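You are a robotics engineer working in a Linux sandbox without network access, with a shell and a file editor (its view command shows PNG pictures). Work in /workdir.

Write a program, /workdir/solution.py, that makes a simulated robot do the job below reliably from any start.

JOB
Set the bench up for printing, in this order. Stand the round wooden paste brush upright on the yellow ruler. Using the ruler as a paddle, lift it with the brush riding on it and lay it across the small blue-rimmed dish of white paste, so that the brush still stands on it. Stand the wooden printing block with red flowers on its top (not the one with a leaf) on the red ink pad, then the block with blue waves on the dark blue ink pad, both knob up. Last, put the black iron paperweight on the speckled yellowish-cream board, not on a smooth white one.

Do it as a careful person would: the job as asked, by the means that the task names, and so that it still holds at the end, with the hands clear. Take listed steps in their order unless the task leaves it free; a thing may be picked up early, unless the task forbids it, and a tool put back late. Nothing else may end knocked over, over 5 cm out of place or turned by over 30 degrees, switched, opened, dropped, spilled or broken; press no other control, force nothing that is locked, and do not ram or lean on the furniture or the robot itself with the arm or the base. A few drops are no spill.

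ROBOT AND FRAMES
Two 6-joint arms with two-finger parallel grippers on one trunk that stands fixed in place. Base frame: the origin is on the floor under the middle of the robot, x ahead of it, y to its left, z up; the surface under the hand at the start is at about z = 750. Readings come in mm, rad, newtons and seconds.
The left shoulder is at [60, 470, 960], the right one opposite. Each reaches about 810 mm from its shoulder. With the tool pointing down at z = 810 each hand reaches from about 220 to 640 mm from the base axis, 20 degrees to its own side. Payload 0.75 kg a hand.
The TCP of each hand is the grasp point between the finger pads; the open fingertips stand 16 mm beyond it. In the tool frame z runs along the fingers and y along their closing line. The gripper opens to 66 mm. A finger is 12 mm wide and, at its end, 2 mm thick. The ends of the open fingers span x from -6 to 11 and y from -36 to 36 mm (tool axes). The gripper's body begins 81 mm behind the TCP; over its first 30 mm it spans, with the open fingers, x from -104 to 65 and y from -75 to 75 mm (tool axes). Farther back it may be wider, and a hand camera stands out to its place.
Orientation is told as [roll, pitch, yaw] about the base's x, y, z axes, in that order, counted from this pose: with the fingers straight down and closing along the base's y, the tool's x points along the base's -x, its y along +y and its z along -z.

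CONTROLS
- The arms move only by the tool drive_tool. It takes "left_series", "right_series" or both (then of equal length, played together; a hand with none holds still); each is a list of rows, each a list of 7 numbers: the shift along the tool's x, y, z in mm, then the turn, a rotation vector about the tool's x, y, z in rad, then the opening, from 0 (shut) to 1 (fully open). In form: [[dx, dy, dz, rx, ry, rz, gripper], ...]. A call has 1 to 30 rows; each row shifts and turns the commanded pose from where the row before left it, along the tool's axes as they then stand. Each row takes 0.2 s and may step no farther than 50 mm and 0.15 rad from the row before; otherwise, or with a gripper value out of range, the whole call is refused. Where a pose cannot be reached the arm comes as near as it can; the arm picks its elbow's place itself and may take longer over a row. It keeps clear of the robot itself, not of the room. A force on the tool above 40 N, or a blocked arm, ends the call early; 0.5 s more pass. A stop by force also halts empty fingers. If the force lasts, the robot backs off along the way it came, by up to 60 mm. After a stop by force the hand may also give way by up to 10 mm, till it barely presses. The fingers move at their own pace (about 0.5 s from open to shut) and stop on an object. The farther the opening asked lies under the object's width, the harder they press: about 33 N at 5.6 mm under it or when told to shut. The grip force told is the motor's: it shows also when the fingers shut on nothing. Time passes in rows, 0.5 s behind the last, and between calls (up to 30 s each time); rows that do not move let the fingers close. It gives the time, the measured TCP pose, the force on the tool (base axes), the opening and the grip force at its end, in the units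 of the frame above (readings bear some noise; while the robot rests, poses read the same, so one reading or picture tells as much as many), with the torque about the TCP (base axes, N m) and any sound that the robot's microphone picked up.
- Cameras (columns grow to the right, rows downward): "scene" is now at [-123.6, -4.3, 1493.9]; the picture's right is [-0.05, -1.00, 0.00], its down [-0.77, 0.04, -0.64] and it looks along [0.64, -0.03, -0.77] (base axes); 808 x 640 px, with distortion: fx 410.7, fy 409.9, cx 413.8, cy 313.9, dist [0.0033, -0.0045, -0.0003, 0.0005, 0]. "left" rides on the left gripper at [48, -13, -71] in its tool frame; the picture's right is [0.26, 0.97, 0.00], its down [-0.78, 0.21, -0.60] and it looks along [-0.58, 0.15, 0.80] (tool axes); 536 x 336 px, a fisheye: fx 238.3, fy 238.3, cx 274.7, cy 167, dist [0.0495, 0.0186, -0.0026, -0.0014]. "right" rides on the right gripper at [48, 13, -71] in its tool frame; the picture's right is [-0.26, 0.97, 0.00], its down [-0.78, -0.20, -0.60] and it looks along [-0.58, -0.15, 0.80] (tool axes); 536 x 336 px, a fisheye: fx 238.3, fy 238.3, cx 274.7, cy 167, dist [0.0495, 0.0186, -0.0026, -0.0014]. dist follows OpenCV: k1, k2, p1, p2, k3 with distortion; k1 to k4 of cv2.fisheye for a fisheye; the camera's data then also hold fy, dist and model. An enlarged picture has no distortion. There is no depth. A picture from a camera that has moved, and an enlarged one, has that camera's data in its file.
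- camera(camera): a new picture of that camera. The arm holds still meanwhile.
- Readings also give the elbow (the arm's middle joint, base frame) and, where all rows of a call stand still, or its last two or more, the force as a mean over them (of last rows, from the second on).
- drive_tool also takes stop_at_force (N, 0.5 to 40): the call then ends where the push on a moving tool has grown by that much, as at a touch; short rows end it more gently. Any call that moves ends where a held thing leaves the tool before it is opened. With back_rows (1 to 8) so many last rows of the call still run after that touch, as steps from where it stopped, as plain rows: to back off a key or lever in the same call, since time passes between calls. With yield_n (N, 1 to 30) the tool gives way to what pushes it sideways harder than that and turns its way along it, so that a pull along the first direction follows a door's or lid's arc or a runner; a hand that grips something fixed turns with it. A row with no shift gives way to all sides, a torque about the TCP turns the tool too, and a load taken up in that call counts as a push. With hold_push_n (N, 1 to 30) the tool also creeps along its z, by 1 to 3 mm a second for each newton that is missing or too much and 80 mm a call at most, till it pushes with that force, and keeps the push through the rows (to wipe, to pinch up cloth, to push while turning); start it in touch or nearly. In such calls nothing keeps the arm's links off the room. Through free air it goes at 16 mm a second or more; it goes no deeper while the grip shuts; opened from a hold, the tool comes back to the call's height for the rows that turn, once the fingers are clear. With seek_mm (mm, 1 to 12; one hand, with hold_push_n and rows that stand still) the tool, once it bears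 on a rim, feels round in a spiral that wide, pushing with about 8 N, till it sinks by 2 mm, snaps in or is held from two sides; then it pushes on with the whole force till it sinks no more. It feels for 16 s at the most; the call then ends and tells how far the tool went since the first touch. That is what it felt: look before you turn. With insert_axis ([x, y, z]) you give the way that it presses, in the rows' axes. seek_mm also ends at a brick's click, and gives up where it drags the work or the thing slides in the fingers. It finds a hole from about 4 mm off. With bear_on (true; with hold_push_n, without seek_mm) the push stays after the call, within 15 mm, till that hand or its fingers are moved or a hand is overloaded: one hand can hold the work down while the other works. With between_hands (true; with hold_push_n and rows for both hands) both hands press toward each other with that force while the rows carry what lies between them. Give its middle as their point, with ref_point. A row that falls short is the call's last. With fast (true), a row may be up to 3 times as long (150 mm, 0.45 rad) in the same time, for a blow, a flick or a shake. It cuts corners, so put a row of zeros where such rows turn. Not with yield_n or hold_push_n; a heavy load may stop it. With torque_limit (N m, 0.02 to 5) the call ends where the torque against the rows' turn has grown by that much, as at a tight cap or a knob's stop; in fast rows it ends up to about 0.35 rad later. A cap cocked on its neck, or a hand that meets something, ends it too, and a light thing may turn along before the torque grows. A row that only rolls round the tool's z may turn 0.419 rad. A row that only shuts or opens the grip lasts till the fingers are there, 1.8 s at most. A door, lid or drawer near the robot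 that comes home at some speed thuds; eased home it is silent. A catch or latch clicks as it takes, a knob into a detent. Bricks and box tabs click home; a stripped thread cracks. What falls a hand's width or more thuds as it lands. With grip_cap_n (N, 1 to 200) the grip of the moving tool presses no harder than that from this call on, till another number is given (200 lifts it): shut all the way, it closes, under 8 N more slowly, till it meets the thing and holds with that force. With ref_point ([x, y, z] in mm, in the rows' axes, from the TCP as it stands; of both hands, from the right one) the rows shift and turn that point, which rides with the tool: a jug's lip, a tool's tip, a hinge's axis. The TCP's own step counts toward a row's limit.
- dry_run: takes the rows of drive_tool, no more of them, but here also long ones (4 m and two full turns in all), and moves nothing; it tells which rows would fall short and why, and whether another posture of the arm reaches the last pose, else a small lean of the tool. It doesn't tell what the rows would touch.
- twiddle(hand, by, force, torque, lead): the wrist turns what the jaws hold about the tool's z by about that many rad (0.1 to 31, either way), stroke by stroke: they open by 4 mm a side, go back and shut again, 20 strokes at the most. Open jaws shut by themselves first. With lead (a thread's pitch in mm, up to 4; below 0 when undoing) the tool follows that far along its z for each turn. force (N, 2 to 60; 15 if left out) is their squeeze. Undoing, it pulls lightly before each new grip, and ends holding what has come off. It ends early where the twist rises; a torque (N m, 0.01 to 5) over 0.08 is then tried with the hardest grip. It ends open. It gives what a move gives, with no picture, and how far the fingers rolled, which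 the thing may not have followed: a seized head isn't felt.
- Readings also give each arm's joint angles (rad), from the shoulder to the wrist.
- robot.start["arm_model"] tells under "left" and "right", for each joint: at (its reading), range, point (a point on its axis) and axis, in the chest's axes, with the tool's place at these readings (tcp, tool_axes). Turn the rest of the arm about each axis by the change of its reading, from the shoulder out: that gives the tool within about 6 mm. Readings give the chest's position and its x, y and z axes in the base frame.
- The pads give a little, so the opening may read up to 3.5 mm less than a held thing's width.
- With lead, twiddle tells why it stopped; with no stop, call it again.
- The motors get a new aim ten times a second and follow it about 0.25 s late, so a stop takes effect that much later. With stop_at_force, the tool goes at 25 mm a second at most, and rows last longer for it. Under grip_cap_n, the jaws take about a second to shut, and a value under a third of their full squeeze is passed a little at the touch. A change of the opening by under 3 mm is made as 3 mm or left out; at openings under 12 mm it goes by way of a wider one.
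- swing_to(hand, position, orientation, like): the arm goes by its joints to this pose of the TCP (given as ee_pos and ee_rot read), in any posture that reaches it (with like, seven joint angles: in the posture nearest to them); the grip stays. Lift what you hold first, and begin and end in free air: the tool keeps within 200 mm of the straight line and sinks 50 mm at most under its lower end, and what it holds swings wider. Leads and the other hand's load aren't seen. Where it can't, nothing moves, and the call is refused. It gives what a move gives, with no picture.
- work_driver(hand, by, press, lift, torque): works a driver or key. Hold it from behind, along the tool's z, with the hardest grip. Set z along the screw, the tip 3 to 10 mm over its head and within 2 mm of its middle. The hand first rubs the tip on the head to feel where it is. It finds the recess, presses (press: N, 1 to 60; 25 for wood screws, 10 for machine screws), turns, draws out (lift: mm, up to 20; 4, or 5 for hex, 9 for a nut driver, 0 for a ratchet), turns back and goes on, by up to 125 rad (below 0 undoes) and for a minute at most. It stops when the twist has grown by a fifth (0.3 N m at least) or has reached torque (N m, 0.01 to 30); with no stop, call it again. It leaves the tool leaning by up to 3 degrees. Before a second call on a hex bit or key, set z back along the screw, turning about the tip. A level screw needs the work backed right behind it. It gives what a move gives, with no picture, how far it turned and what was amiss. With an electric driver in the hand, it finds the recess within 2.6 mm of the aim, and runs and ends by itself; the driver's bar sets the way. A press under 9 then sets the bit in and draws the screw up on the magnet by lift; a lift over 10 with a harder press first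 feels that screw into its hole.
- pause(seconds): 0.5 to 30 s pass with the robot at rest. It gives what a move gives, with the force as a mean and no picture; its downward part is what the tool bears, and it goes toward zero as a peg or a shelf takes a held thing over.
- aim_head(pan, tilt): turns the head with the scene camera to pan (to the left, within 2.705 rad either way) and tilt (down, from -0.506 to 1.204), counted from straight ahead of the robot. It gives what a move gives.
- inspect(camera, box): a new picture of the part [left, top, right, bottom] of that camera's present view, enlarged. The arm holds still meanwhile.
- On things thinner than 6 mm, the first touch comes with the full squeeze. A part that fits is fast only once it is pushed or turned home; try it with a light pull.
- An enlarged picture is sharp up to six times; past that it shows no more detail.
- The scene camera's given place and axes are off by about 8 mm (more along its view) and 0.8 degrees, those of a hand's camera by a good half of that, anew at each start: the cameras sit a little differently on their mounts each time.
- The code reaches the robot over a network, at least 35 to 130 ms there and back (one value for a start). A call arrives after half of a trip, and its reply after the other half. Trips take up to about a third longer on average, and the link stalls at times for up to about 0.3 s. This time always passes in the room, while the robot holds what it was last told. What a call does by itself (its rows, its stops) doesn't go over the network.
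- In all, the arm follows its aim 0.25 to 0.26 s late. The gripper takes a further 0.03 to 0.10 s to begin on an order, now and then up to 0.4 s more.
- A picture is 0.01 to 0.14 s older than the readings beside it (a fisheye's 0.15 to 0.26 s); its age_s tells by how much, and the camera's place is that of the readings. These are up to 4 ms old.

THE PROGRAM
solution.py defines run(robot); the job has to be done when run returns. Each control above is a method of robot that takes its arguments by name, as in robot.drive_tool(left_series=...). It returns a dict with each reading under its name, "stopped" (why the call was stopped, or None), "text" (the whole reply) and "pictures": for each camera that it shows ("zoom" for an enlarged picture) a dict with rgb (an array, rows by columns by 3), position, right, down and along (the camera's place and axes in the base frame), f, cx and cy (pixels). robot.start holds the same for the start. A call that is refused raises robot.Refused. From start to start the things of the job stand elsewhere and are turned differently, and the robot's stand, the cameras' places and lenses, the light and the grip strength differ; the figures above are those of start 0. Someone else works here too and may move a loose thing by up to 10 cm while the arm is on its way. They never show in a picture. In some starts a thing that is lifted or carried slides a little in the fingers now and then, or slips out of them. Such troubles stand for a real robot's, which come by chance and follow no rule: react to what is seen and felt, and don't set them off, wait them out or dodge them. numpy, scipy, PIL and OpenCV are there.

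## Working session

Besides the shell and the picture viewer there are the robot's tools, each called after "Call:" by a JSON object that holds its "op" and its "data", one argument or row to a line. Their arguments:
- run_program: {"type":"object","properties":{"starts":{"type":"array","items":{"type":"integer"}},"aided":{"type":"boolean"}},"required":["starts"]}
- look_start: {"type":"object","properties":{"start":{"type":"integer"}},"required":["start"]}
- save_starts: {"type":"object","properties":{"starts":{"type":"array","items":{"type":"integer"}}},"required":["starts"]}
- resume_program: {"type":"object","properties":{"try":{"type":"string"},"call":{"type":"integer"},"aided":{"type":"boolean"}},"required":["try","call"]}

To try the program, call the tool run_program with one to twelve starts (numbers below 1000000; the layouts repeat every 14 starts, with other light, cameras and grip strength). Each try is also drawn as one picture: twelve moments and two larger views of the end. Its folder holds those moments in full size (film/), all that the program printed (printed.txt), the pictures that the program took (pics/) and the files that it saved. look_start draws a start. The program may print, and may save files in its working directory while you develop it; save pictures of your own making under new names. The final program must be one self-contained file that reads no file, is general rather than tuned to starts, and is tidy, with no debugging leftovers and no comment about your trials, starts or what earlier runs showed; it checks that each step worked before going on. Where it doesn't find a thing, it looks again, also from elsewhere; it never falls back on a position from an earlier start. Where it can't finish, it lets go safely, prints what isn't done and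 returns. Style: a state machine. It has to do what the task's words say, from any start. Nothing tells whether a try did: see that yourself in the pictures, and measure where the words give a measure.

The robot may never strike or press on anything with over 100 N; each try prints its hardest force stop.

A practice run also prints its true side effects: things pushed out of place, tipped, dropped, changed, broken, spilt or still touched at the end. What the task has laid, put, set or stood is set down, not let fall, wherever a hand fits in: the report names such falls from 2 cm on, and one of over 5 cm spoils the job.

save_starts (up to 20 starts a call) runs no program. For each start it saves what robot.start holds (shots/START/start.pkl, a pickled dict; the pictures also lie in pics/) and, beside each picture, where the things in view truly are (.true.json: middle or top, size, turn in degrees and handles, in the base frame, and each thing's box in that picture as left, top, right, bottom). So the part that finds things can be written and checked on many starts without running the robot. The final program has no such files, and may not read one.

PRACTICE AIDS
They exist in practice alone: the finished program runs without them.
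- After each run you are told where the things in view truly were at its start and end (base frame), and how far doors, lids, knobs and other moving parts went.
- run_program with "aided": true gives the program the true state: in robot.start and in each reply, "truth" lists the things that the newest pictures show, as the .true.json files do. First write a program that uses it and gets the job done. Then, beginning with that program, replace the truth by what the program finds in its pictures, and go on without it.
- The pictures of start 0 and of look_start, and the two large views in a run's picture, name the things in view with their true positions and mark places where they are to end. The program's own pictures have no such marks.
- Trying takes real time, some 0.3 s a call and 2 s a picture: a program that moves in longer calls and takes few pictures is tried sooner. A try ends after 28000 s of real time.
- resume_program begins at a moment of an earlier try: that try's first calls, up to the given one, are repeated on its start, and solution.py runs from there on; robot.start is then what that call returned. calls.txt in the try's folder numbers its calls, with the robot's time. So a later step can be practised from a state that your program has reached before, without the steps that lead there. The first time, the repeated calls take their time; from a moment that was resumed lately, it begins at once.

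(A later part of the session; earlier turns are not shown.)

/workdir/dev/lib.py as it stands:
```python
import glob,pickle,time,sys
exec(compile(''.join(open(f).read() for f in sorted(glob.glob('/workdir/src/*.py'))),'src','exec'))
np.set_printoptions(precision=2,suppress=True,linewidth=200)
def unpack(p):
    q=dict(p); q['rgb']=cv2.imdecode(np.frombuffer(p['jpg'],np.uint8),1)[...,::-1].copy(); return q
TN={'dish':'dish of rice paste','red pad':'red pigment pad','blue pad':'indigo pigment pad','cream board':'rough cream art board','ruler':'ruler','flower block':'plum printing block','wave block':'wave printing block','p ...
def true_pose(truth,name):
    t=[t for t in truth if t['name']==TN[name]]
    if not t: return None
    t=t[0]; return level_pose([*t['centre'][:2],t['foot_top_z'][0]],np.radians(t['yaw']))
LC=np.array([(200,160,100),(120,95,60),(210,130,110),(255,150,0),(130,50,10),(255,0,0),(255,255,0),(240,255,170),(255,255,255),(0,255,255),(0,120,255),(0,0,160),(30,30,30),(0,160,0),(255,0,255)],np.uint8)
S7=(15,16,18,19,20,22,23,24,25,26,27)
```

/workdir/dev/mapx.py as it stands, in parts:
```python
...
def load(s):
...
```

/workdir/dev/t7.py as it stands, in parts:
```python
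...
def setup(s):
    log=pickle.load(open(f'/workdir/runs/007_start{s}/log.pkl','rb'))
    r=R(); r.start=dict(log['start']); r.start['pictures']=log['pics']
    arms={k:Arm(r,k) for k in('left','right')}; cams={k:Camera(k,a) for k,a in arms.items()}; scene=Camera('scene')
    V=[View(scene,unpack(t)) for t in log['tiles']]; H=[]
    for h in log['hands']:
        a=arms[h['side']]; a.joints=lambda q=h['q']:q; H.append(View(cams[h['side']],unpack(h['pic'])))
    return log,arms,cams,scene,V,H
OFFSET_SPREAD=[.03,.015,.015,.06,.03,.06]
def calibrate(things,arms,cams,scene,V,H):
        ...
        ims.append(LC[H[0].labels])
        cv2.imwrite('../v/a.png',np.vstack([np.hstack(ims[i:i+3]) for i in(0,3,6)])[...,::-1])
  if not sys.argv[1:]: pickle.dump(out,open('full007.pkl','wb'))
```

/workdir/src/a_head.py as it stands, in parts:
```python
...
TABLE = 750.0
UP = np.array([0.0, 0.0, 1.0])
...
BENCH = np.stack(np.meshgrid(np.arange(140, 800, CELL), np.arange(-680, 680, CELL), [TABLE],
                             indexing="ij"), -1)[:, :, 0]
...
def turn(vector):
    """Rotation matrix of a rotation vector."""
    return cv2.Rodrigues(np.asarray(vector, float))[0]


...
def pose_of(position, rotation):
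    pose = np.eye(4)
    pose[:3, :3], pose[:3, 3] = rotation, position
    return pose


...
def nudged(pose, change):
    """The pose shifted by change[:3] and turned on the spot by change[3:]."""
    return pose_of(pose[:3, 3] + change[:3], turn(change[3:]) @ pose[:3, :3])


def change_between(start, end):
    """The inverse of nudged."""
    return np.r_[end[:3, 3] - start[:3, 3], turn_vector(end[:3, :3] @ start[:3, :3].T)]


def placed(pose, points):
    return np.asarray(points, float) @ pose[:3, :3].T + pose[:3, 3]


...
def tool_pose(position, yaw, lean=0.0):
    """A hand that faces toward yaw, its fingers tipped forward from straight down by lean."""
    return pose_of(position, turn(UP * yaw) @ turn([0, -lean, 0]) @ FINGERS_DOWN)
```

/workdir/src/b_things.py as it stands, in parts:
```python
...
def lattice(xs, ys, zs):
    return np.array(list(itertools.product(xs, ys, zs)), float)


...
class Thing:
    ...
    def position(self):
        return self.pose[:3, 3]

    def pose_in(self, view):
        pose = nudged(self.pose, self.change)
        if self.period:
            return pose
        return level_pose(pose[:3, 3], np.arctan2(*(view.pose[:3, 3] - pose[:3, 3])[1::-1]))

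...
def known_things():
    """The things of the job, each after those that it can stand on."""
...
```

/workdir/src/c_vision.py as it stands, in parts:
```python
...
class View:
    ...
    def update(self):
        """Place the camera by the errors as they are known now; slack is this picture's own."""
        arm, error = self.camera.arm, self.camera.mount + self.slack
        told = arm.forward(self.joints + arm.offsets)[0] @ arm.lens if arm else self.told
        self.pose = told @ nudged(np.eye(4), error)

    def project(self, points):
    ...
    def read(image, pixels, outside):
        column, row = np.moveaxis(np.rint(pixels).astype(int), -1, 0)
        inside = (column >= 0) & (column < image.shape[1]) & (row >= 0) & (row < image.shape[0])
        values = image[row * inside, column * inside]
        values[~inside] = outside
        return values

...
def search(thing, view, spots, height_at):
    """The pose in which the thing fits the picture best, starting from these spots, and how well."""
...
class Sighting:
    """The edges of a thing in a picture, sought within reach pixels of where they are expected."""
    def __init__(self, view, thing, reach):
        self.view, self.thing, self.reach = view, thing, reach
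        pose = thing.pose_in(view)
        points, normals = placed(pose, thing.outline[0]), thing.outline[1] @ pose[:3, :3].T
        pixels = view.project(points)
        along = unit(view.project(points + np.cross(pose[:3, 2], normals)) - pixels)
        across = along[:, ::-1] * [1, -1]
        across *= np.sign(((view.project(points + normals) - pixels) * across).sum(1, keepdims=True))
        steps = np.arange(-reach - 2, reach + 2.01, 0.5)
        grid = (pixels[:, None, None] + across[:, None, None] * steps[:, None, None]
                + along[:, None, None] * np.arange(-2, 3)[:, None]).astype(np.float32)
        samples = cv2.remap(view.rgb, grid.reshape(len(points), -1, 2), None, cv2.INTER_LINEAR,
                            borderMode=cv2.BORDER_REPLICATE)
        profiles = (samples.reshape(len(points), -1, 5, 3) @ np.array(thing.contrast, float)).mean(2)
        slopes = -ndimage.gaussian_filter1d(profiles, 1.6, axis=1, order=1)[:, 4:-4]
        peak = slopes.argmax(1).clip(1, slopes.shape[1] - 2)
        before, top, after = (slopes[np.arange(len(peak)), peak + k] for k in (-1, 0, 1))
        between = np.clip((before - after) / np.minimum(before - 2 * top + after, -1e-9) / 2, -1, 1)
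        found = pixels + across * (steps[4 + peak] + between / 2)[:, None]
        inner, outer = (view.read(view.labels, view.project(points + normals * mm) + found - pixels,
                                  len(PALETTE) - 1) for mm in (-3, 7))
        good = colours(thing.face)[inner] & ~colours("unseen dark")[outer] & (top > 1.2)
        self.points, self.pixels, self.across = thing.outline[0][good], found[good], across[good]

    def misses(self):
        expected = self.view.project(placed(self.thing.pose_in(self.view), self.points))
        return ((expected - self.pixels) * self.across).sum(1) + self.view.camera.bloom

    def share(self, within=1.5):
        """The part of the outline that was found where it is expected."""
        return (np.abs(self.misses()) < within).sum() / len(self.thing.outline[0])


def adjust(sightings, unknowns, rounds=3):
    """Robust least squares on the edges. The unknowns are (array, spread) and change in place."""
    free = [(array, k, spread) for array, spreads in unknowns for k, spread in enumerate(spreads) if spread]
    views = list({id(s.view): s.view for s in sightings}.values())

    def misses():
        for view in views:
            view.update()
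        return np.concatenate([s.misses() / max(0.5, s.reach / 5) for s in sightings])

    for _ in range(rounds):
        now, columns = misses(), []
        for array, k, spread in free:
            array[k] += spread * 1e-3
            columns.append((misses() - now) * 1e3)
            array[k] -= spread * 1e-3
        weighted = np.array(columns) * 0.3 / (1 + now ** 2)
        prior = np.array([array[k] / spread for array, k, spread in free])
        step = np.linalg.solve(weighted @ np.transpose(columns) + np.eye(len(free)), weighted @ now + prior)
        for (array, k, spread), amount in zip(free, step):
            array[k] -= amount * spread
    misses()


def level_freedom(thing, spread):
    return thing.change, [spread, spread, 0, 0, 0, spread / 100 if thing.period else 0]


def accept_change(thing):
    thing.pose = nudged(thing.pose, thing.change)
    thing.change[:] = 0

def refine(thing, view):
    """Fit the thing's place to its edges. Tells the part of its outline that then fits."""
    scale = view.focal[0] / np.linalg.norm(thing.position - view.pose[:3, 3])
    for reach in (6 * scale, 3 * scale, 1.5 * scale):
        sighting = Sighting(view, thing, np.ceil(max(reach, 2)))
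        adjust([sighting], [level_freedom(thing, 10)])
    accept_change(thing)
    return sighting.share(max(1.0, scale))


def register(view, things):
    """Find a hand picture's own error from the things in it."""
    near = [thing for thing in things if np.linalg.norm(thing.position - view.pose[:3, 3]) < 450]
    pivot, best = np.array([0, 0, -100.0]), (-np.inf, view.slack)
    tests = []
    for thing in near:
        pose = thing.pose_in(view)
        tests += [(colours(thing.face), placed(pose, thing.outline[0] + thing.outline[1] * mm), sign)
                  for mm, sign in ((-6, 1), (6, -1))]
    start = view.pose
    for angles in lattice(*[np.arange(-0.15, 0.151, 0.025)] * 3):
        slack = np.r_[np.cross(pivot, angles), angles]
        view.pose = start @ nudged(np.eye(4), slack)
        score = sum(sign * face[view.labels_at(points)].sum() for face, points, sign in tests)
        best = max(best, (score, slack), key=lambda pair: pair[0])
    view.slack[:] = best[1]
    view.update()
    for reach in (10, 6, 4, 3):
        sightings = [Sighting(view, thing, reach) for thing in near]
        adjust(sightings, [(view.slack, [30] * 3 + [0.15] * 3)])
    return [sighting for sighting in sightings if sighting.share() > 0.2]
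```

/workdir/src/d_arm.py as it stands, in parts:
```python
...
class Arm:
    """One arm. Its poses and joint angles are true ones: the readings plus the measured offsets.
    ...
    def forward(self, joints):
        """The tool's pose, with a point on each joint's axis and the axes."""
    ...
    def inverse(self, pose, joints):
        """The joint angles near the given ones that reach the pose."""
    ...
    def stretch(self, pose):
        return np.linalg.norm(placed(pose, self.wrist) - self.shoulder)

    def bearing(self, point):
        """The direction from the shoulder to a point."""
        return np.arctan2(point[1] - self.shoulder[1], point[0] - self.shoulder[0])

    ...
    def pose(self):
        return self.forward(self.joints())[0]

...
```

View /workdir/v/a.png

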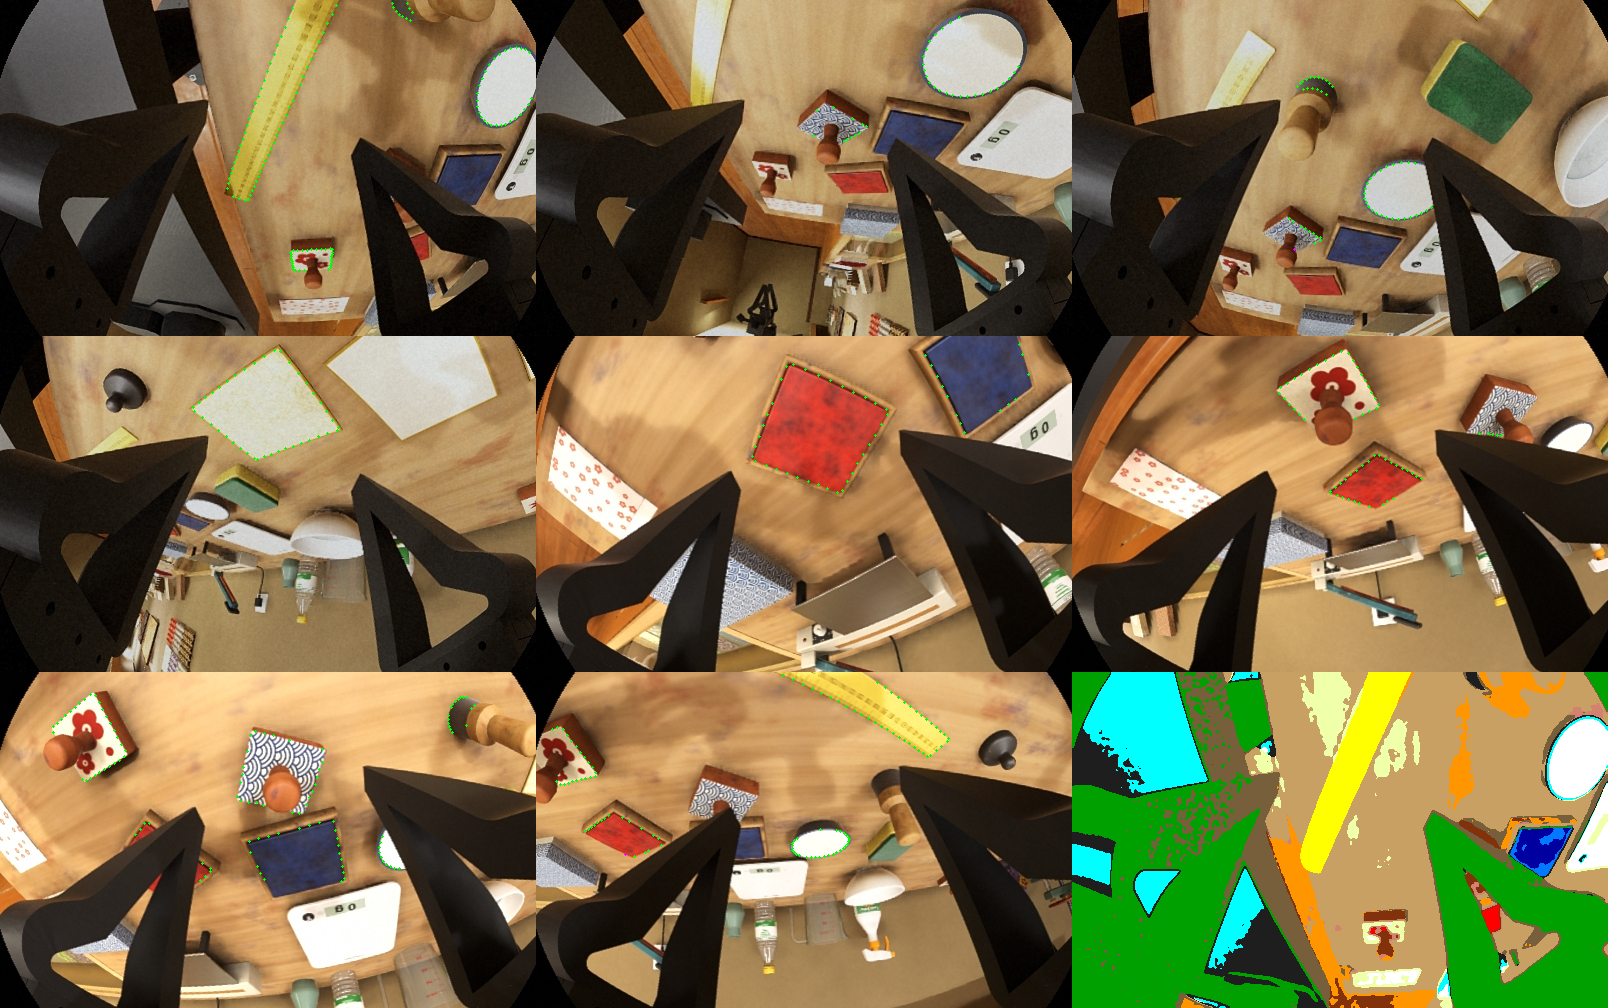

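```bash
cd /workdir/dev; sed -i 's/(0,0,160),(30,30,30)/(0,0,160),(128,128,128),(30,30,30)/' lib.py; cat > t8.py <<'E'
from t7 import *
for s in map(int,sys.argv[1:]) if sys.argv[1:] else S7:
    log,arms,cams,scene,V,H=setup(s); things=known_things(); t0=time.time()
    for th in things:
        T=true_pose(log['truth'],th.name); spots=BENCH[::2,::2].reshape(-1,3); spots=spots[np.linalg.norm(spots-T[:3,3],axis=1)<60]
        th.view=min(V,key=lambda v:np.abs(v.project(T[:3,3])[0]-404)); th.pose,_=search(th,th.view,spots,lambda p:TABLE); refine(th,th.view)
    seen=calibrate(things,arms,cams,scene,V,H)
    est={k:a.offsets.copy() for k,a in arms.items()}; pos={t.name:t.position.copy() for t in things}
    c0=np.sqrt(np.mean(np.concatenate([x.misses().clip(-1,1) for x in seen])**2))
    for t in things: t.pose=true_pose(log['truth'],t.name)
    unknowns=[(scene.mount,[8,8,12,.01,.01,.01]),(scene.bloom,[.5])]+[(t.change,[.15,.15,0,0,0,.003]) for t in things]
    for k in arms: unknowns+=[(arms[k].offsets,OFFSET_SPREAD),(cams[k].mount,[5]*3+[.008]*3),(cams[k].bloom,[.5])]
    for soft in(100,20,5,3):
        for x in seen: x.reach=soft
        adjust(seen,unknowns,2)
    c1=np.sqrt(np.mean(np.concatenate([x.misses().clip(-1,1) for x in seen])**2))
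    E=[]
    for k,a in arms.items():
        for t in things:
            P=tool_pose(pos[t.name]+UP*40,a.bearing(pos[t.name]))
            if a.stretch(P)>590: continue
            q=a.inverse(P,a.aim); E.append(change_between(tool_pose(t.position+UP*40,a.bearing(pos[t.name])),a.forward(q-est[k]+a.offsets)[0]))
    E=np.array(E); print(s,'rms',c0.round(3),c1.round(3),'rel err max',np.abs(E[:,:3]).max(0),np.abs(E[:,3:]).max(0)*1000,'mean',E[:,:3].mean(0),'bloom',scene.bloom,[c.bloom for c in cams.values()])
    if s in(16,27,15):
        # plate edge: fit x,z of a line along y
        best=[]
        for x in np.arange(150,240,2.):
            for z in np.arange(750,830,2.):
                sc=0
                for v in V+H:
                    P=lattice([x],np.arange(-300,300,10.),[z]); g=v.rgb[...,0]
                    a,b=v.read(g,v.project(P+[2,0,0]),np.nan),v.read(g,v.project(P-[2,0,0]),np.nan); sc+=np.nansum(np.clip(a-b,-40,40))
                best.append((sc,x,z))
        print(sorted(best)[-4:])
E
python t8.py
```

```text
15 rms 0.314 0.601 rel err max [2.51 1.89 1.06] [3.54 5.76 6.95] mean [-1.31  0.8  -0.83] bloom [-0.12] [array([0.06]), array([-0.01])]
[(np.float32(6626.0), np.float64(200.0), np.float64(790.0)), (np.float32(6767.0), np.float64(198.0), np.float64(790.0)), (np.float32(7159.0), np.float64(198.0), np.float64(794.0)), (np.float32(7281.0), np.float64(198.0), np.float64(792.0))]
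16 rms 0.379 0.757 rel err max [1.33 2.29 0.31] [0.66 0.72 5.72] mean [-0.18 -0.03  0.05] bloom [-0.11] [array([-0.04]), array([0.2])]
[(np.float32(6826.0), np.float64(212.0), np.float64(764.0)), (np.float32(7158.0), np.float64(212.0), np.float64(760.0)), (np.float32(7346.0), np.float64(212.0), np.float64(762.0)), (np.float32(7370.0), np.float64(210.0), np.float64(762.0))]
18 rms 0.348 0.633 rel err max [3.7  5.45 0.26] [ 3.67  7.38 10.15] mean [-0.57  1.13 -0.13] bloom [-0.] [array([0.12]), array([0.05])]
19 rms 0.334 0.577 rel err max [2.09 4.37 3.04] [ 2.33  1.5  11.46] mean [ 0.3  -0.22  0.34] bloom [-0.11] [array([-0.02]), array([0.05])]
20 rms 0.436 0.587 rel err max [2.28 7.32 0.88] [2.71 2.88 7.06] mean [0.41 2.37 0.36] bloom [-0.1] [array([-0.01]), array([0.])]
22 rms 0.298 0.619 rel err max [1.35 1.62 1.1 ] [0.9  1.7  4.18] mean [ 0.05 -0.27 -0.54] bloom [0.02] [array([0.05]), array([-0.09])]
23 rms 0.371 0.612 rel err max [0.99 2.85 0.55] [1.63 0.63 2.95] mean [-0.19  0.48  0.33] bloom [-0.03] [array([0.52]), array([0.15])]
24 rms 0.369 0.802 rel err max [1.97 1.15 1.  ] [3.1  3.33 2.76] mean [-0.12  0.24 -0.5 ] bloom [0.01] [array([0.39]), array([0.16])]
25 rms 0.314 0.556 rel err max [2.42 3.69 1.49] [0.92 1.59 7.32] mean [-0.92 -0.74 -0.42] bloom [0.] [array([-0.09]), array([-0.01])]
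26 rms 0.344 0.541 rel err max [1.94 2.07 3.07] [3.29 4.37 3.59] mean [ 0.92 -0.37  1.39] bloom [0.04] [array([-0.01]), array([0.01])]
27 rms 0.37 0.762 rel err max [1.18 2.18 1.21] [2.82 4.04 5.34] mean [-0.27  0.25 -1.  ] bloom [0.04] [array([0.2]), array([0.26])]
[(np.float32(7002.0), np.float64(208.0), np.float64(766.0)), (np.float32(7067.0), np.float64(190.0), np.float64(806.0)), (np.float32(7182.0), np.float64(208.0), np.float64(764.0)), (np.float32(7289.0), np.float64(190.0), np.float64(804.0))]
```

```bash
cd /workdir; python - <<'E'
p='src/c_vision.py'; s=open(p).read()
old=s[s.index('    def misses(self):'):s.index('def level_freedom')]
new='''    def misses(self):
        expected = self.view.project(placed(self.thing.pose_in(self.view), self.points))
        return ((expected - self.pixels) * self.across).sum(1) + self.view.camera.bloom

    def share(self, within=1.5):
        """The part of the outline that was found where it is expected."""
        return (np.abs(self.misses()) < within).sum() / len(self.thing.outline[0])

    def depends_on(self, array):
        camera = self.view.camera
        return any(array is own for own in (self.thing.change, self.view.slack, camera.mount, camera.bloom,
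                                            camera.arm and camera.arm.offsets))


def adjust(sightings, unknowns, noise, rounds=3):
    """Robust least squares on edges with that noise in pixels.

    The unknowns are pairs of an array, which is changed in place, and the spreads of its entries.
    """
    def misses(some):
        for view in {sighting.view for sighting in some}:
            view.update()
        return np.concatenate([sighting.misses() for sighting in some] + [[]]) / noise

    free = [(array, k, spread) for array, spreads in unknowns for k, spread in enumerate(spreads) if spread]
    counts = [len(sighting.points) for sighting in sightings]
    for _ in range(rounds):
        now, slopes = misses(sightings), np.zeros((len(free), sum(counts)))
        for row, (array, k, spread) in zip(slopes, free):
            touched = [sighting.depends_on(array) for sighting in sightings]
            edges = np.repeat(touched, counts)
            array[k] += spread / 1000
            row[edges] = (misses(list(itertools.compress(sightings, touched))) - now[edges]) * 1000
            array[k] -= spread / 1000
        weighted = slopes * 0.3 / (1 + now ** 2)
        prior = np.array([array[k] / spread for array, k, spread in free])
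        step = np.linalg.solve(weighted @ slopes.T + np.eye(len(free)), weighted @ now + prior)
        for (array, k, spread), amount in zip(free, step):
            array[k] -= amount * spread
    misses(sightings)


'''
s=s.replace(old,new)
s=s.replace("self.view, self.thing, self.reach = view, thing, reach","self.view, self.thing = view, thing")
s=s.replace("adjust([sighting], [level_freedom(thing, 10)])","adjust([sighting], [level_freedom(thing, 10)], max(0.5, reach / 5))")
s=s.replace("adjust(sightings, [(view.slack, [30] * 3 + [0.15] * 3)])","adjust(sightings, [(view.slack, [30] * 3 + [0.15] * 3)], reach / 5)")
open(p,'w').write(s)
E
cd dev; cat > t9.py <<'E'
from t7 import *
import copy
# collect sightings once, then study the model
D={}
for s in S7:
    log,arms,cams,scene,V,H=setup(s); things=known_things()
    for th in things:
        th.pose=true_pose(log['truth'],th.name)
    scene.mount[:]=pickle.load(open('full007.pkl','rb'))[s]['scene']
    for v in V: v.update()
    for th in things: th.view=min(V,key=lambda v:np.abs(v.project(th.position)[0]-404))
    seen=[]
    for v in H: seen+=register(v,things)
    for reach in(15,6,3):
        ss=[Sighting(t.view,t,reach) for t in things]; adjust(ss,[(scene.mount,[8,8,12,.01,.01,.01])],reach/5)
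    seen+=ss
    unk=[(scene.mount,[8,8,12,.01,.01,.01]),(scene.bloom,[.5])]+[(t.change,[.35,.35,0,0,0,.005]) for t in things]+[(v.slack,[30]*3+[.15]*3) for v in H]+[(c.bloom,[.5]) for c in cams.values()]
    adjust(seen,unk,.5,3); seen=[Sighting(x.view,x.thing,3) for x in seen]; adjust(seen,unk,.5,2)
    print(s,np.sqrt(np.mean(np.concatenate([x.misses().clip(-1,1) for x in seen])**2)).round(3),end='; ')
    out=[]
    for v,h in zip(H,log['hands']):
        mine=[x for x in seen if x.view is v]; P0=v.pose.copy(); r0=np.concatenate([x.misses() for x in mine]); J=[]
        for k in range(6):
            d=np.zeros(6); d[k]=1e-3 if k<3 else 1e-6; v.pose=P0@nudged(np.eye(4),d); J.append((np.concatenate([x.misses() for x in mine])-r0)/d[k])
        J=np.array(J); out.append(dict(side=h['side'],q=h['q'],aim=h['aim'],pose=P0,info=J@J.T*.3/.25))
    D[s]=dict(views=out,start=dict(log['start'],pictures={k:{a:b for a,b in p.items() if a!='jpg'} for k,p in log['pics'].items()}))
pickle.dump(D,open('poses007.pkl','wb'))
E
python t9.py; cat > t10.py <<'E'
from lib import *
from scipy.optimize import least_squares
D=pickle.load(open('poses007.pkl','rb'))
class R: pass
def trial(use):
    chi=[];X=[]
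    for s,d in D.items():
        r=R(); r.start=d['start']
        for side in('left','right'):
            a=Arm(r,side); V=[v for v in d['views'] if v['side']==side]; prev=None
            for v in V:
                v['way']=np.sign(v['q']-prev) if prev is not None else np.zeros(6); prev=v['q']; v['L']=np.linalg.cholesky(v['info']+1e-9*np.eye(6)).T
                _,pv,ax=a.forward(v['q']); tcp=a.forward(v['q'])[0][:3,3]
                v['g']=np.cross(tcp-pv,[0,0,-1.])[:,None,:]@ax[:,:,None]; v['g']=v['g'].ravel()/500
            sp=np.r_[[.03,.015,.015,.06,.03,.06],[5]*3,[.008]*3,np.full(6,.004*('lash' in use)),np.full(6,.01*('flex' in use)),np.full(3,4.*('base' in use)),np.full(3,.006*('tilt' in use)),np.full(6,.02*('gain' in use))]
            def res(x):
                x=x*sp; out=[]
                for v in V:
                    q=v['q']+x[:6]+x[12:18]*v['way']+x[18:24]*v['g']+x[30:36]*(v['q']-a.zero)
                    P=a.forward(q)[0]@a.lens@nudged(np.eye(4),x[6:12]); B=pose_of(a.shoulder+x[24:27],turn(x[27:30]))@pose_of(-a.shoulder,np.eye(3))
                    out.append(v['L']@change_between(np.eye(4),np.linalg.inv(v['pose'])@B@P))
                return np.concatenate(out)
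            o=least_squares(lambda x:np.r_[res(x),x],np.zeros(36),max_nfev=6); chi.append(np.mean(o.fun[:-36]**2)); X.append(o.x*sp)
    X=np.array(X); X[:,[*range(6),*range(9,24),*range(27,36)]]*=1000
    print(use,'chi',np.median(chi).round(2),np.max(chi).round(2)); print('   mean',X.mean(0).round(1)[sp>0]); print('   sd  ',X.std(0).round(1)[sp>0])
for u in('','lash','flex','base','tilt','gain','lash flex'): trial(u)
E
python t10.py
```

```text
15 0.276; 16 0.279; 18 0.263; 19 0.275; 20 0.303; 22 0.253; 23 0.274; 24 0.272; 25 0.24; Traceback (most recent call last):
  File "/workdir/dev/t9.py", line 22, in <module>
    mine=[x for x in seen if x.view is v]; P0=v.pose.copy(); r0=np.concatenate([x.misses() for x in mine]); J=[]
                                                                ~~~~~~~~~~~~~~^^^^^^^^^^^^^^^^^^^^^^^^^^^^
ValueError: need at least one array to concatenate
Traceback (most recent call last):
  File "/workdir/dev/t10.py", line 3, in <module>
    D=pickle.load(open('poses007.pkl','rb'))
                  ~~~~^^^^^^^^^^^^^^^^^^^^^
FileNotFoundError: [Errno 2] No such file or directory: 'poses007.pkl'
```

```bash
cd /workdir/dev; sed -i 's/        mine=\[x for x in seen if x.view is v\]; P0/        mine=[x for x in seen if x.view is v]\n        if not mine: print("EMPTY",s,H.index(v),v.pose[:3,3]); continue\n        P0/' t9.py; python t9.py; python t10.py
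```

```text
15 0.276; 16 0.279; 18 0.263; 19 0.275; 20 0.303; 22 0.253; 23 0.274; 24 0.272; 25 0.24; EMPTY 25 9 [ 367.1  -543.97  949.7 ]
26 0.23; 27 0.252;  chi 3.93 51.45
   mean [-4.3 -2.3  2.8 12.3 -1.9  0.1  0.   0.6 -0.  -3.2  0.4  0.4]
   sd   [15.1 11.9 16.7 38.2 26.6 35.6  3.1  2.9  5.5  6.1  4.4  3.4]
lash chi 2.84 46.32
   mean [-4.  -1.5  1.5 11.4 -0.5  0.8  0.   0.8  0.  -3.6 -0.   0.1  0.4 -0.2 -0.1 -0.6  0.5  0.3]
   sd   [15.3 10.9 15.7 38.6 25.3 35.3  3.2  2.7  5.7  7.8  4.7  3.7  2.   1.5  1.9  2.5  1.4  4.1]
flex chi 3.26 40.84
   mean [-4.5 -3.2  3.4 12.6 -3.2 -0.1  0.2  0.8 -0.1 -2.8  0.   0.2  0.   0.9  1.1 -3.5 -3.2  0. ]
   sd   [15.  16.5 22.2 37.9 24.6 35.4  3.2  2.8  5.3  5.7  4.2  3.2  0.  10.5 17.5 25.6 14.1  0. ]
base chi 0.96 48.53
   mean [-4.1  0.2 -0.3 12.  -1.5  0.8  0.3  0.3  0.4 -2.7 -0.2  0.  -0.6 -0.5  0.9]
   sd   [11.7  7.7  6.3 38.1 19.1 34.9  3.1  2.6  5.   5.1  4.1  3.1  4.3  1.7  3.6]
tilt chi 1.87 47.51
   mean [-4.4 -6.   1.  12.2  0.3 -0.2  0.1  0.3 -0.  -3.9  0.3  0.4 -2.2  3.3 -0. ]
   sd   [13.7 15.8  9.7 38.4 20.7 34.9  3.2  2.8  5.1  6.6  4.2  3.2  6.  11.1  0.6]
gain chi 2.33 27.6
   mean [-5.5 -3.5  3.4 13.1 -1.9 -0.1  0.3  0.4  0.  -2.7  0.1  0.2  2.3  0.8  0.6  2.8 -0.7  0.6]
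   sd   [14.7 12.1 13.5 37.5 23.  35.4  3.2  3.2  5.8  5.2  4.5  3.5  4.7 11.3  6.8 23.8  8.6  4.9]
lash flex chi 2.57 26.55
   mean [-4.2 -6.5  0.4 11.4 -2.7  0.4  0.   0.8  0.3 -2.9  0.   0.2  0.9 -0.3 -0.2 -0.2  0.4  1.4 -0.   2.8  7.4 -4.8  2.1  0. ]
   sd   [15.2 19.  15.2 38.5 24.1 35.3  3.2  2.5  5.5  6.   4.3  3.4  2.1  1.6  1.9  1.5  1.9  5.   0.  17.  15.7 34.1 12.6  0. ]
```

```bash
cd /workdir/dev; sed -i 's/^for u in(.*/for u in sys.argv[1:]: trial(u)/; s/    X=np.array(X); X\[/    if use=="base": print(np.c_[np.repeat(list(D),2),np.array(X)[:,24:27],chi].reshape(-1,10).round(1))\n    X=np.array(X); X[/' t10.py; python t10.py base "base lash" "base flex" "base tilt" "base gain"
```

```text
[[ 15.    6.5  -0.9   0.6   1.1  15.    3.3  -3.3   0.4   0.6]
 [ 16.    0.7   2.4   3.2   0.5  16.   -3.2  -2.3  -1.6   2. ]
 [ 18.    0.6  -1.3  13.9  48.5  18.   -1.7  -1.5   0.7   0.4]
 [ 19.  -10.    0.3   0.1   0.8  19.    2.8  -1.4   1.5   0.6]
 [ 20.   -3.5   0.4   4.7   2.1  20.   -8.6  -1.7  -0.4   2. ]
 [ 22.   -1.2  -0.2   0.5   1.   22.    4.   -1.4   0.3   0.4]
 [ 23.   -0.2  -0.9  -3.2   0.9  23.   -3.9  -0.9  -1.7   1.3]
 [ 24.   -1.5  -1.5  -1.5   1.4  24.    1.   -3.1   2.5   1.1]
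 [ 25.    8.3   3.    4.1   0.8  25.    2.1  -0.7   0.6   0.7]
 [ 26.   -2.9  -0.3  -4.5   1.5  26.   -4.2   1.7  -2.4   0.6]
 [ 27.    2.2  -1.    2.9   0.8  27.   -3.7   2.8  -1.1   1.2]]
base chi 0.96 48.53
   mean [-4.1  0.2 -0.3 12.  -1.5  0.8  0.3  0.3  0.4 -2.7 -0.2  0.  -0.6 -0.5  0.9]
   sd   [11.7  7.7  6.3 38.1 19.1 34.9  3.1  2.6  5.   5.1  4.1  3.1  4.3  1.7  3.6]
base lash chi 0.61 33.2
   mean [-3.8  1.  -0.6 11.6 -1.   1.2  0.3  0.4  0.4 -3.7 -0.8 -0.5  0.1 -0.3 -0.1 -0.9  0.2  0.1 -0.4 -0.6  1.3]
   sd   [11.8 16.1  7.3 38.7 18.7 34.5  3.1  3.4  5.2 10.1  4.9  3.8  2.3  1.3  1.8  5.3  0.8  1.5  4.3  1.8  9.4]
base flex chi 0.82 39.55
   mean [-4.4  2.2 -0.5 12.3 -2.3  0.6  0.3  0.6  0.2 -2.3 -0.2 -0.  -0.  -1.5  0.4 -4.8  3.3 -0.  -0.7 -0.6  0.9]
   sd   [11.7  7.2  6.8 37.9 18.5 34.7  3.1  2.4  5.1  4.2  4.1  3.1  0.   4.9  8.4 19.8 10.7  0.   4.3  1.6  3.1]
base tilt chi 0.54 45.27
   mean [-4.  -2.5  0.7 11.9 -1.3  0.8  0.3  0.2  0.3 -3.4 -0.2 -0.  -0.2 -0.8  1.2  0.6  2.4 -0. ]
   sd   [11.1  4.4  6.2 38.2 19.1 34.7  3.   2.6  4.9  4.4  4.   2.9  4.1  2.1  1.3  3.   5.8  0.5]
base gain chi 0.68 21.5
   mean [-4.8  2.8  0.5 12.6 -4.9  1.1  0.3  0.5 -0.  -2.4 -0.2 -0.  -0.8 -0.2  1.9 -0.2 -2.3 -0.5  4.2 -1.5  1.1]
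   sd   [11.7 13.6  9.  37.7 25.3 35.1  3.1  2.6  5.2  4.6  4.4  3.4  4.4  1.9  7.9  1.8  6.9  3.6 20.1 13.2  5.9]
```

```bash
cd /workdir/dev; cat > t11.py <<'E'
from t7 import *
D=pickle.load(open('poses007.pkl','rb')); ims=[]
for s,idx in((16,(0,)),(27,(0,1,2,3,14,15)),(15,(0,1,2,14,15))):
    log,arms,cams,scene,V,H=setup(s)
    for i in idx:
        v=H[i]; v.pose=D[s]['views'][i]['pose']
        if v.pose[0,3]>400: continue
        # profile of brightness against the ray's slope in the x-z plane
        c=v.pose[:3,3]; xs=np.arange(120,260,.5); ys=c[1]+np.arange(-120,120,1.)
        P=lattice(xs,ys,[780]).reshape(len(xs),len(ys),3); uv=v.project(P).astype(np.float32)
        im=cv2.remap(v.rgb,uv,None,1); im=(255*(im/255)**.5).astype(np.uint8); im=np.ascontiguousarray(im)
        for x in range(120,260,20): cv2.putText(im,str(x),(0,int((x-120)*2)+4),0,.35,(0,255,0),1)
        cv2.putText(im,f'{s} cam {c[0]:.0f} {c[2]:.0f}',(60,12),0,.45,(255,255,0),1); ims.append(im)
while len(ims)%6: ims.append(ims[0]*0)
cv2.imwrite('../v/a.png',np.vstack([np.hstack(ims[i:i+6]) for i in range(0,len(ims),6)])[...,::-1])
E
python t11.py
```

```text
(no output)
```

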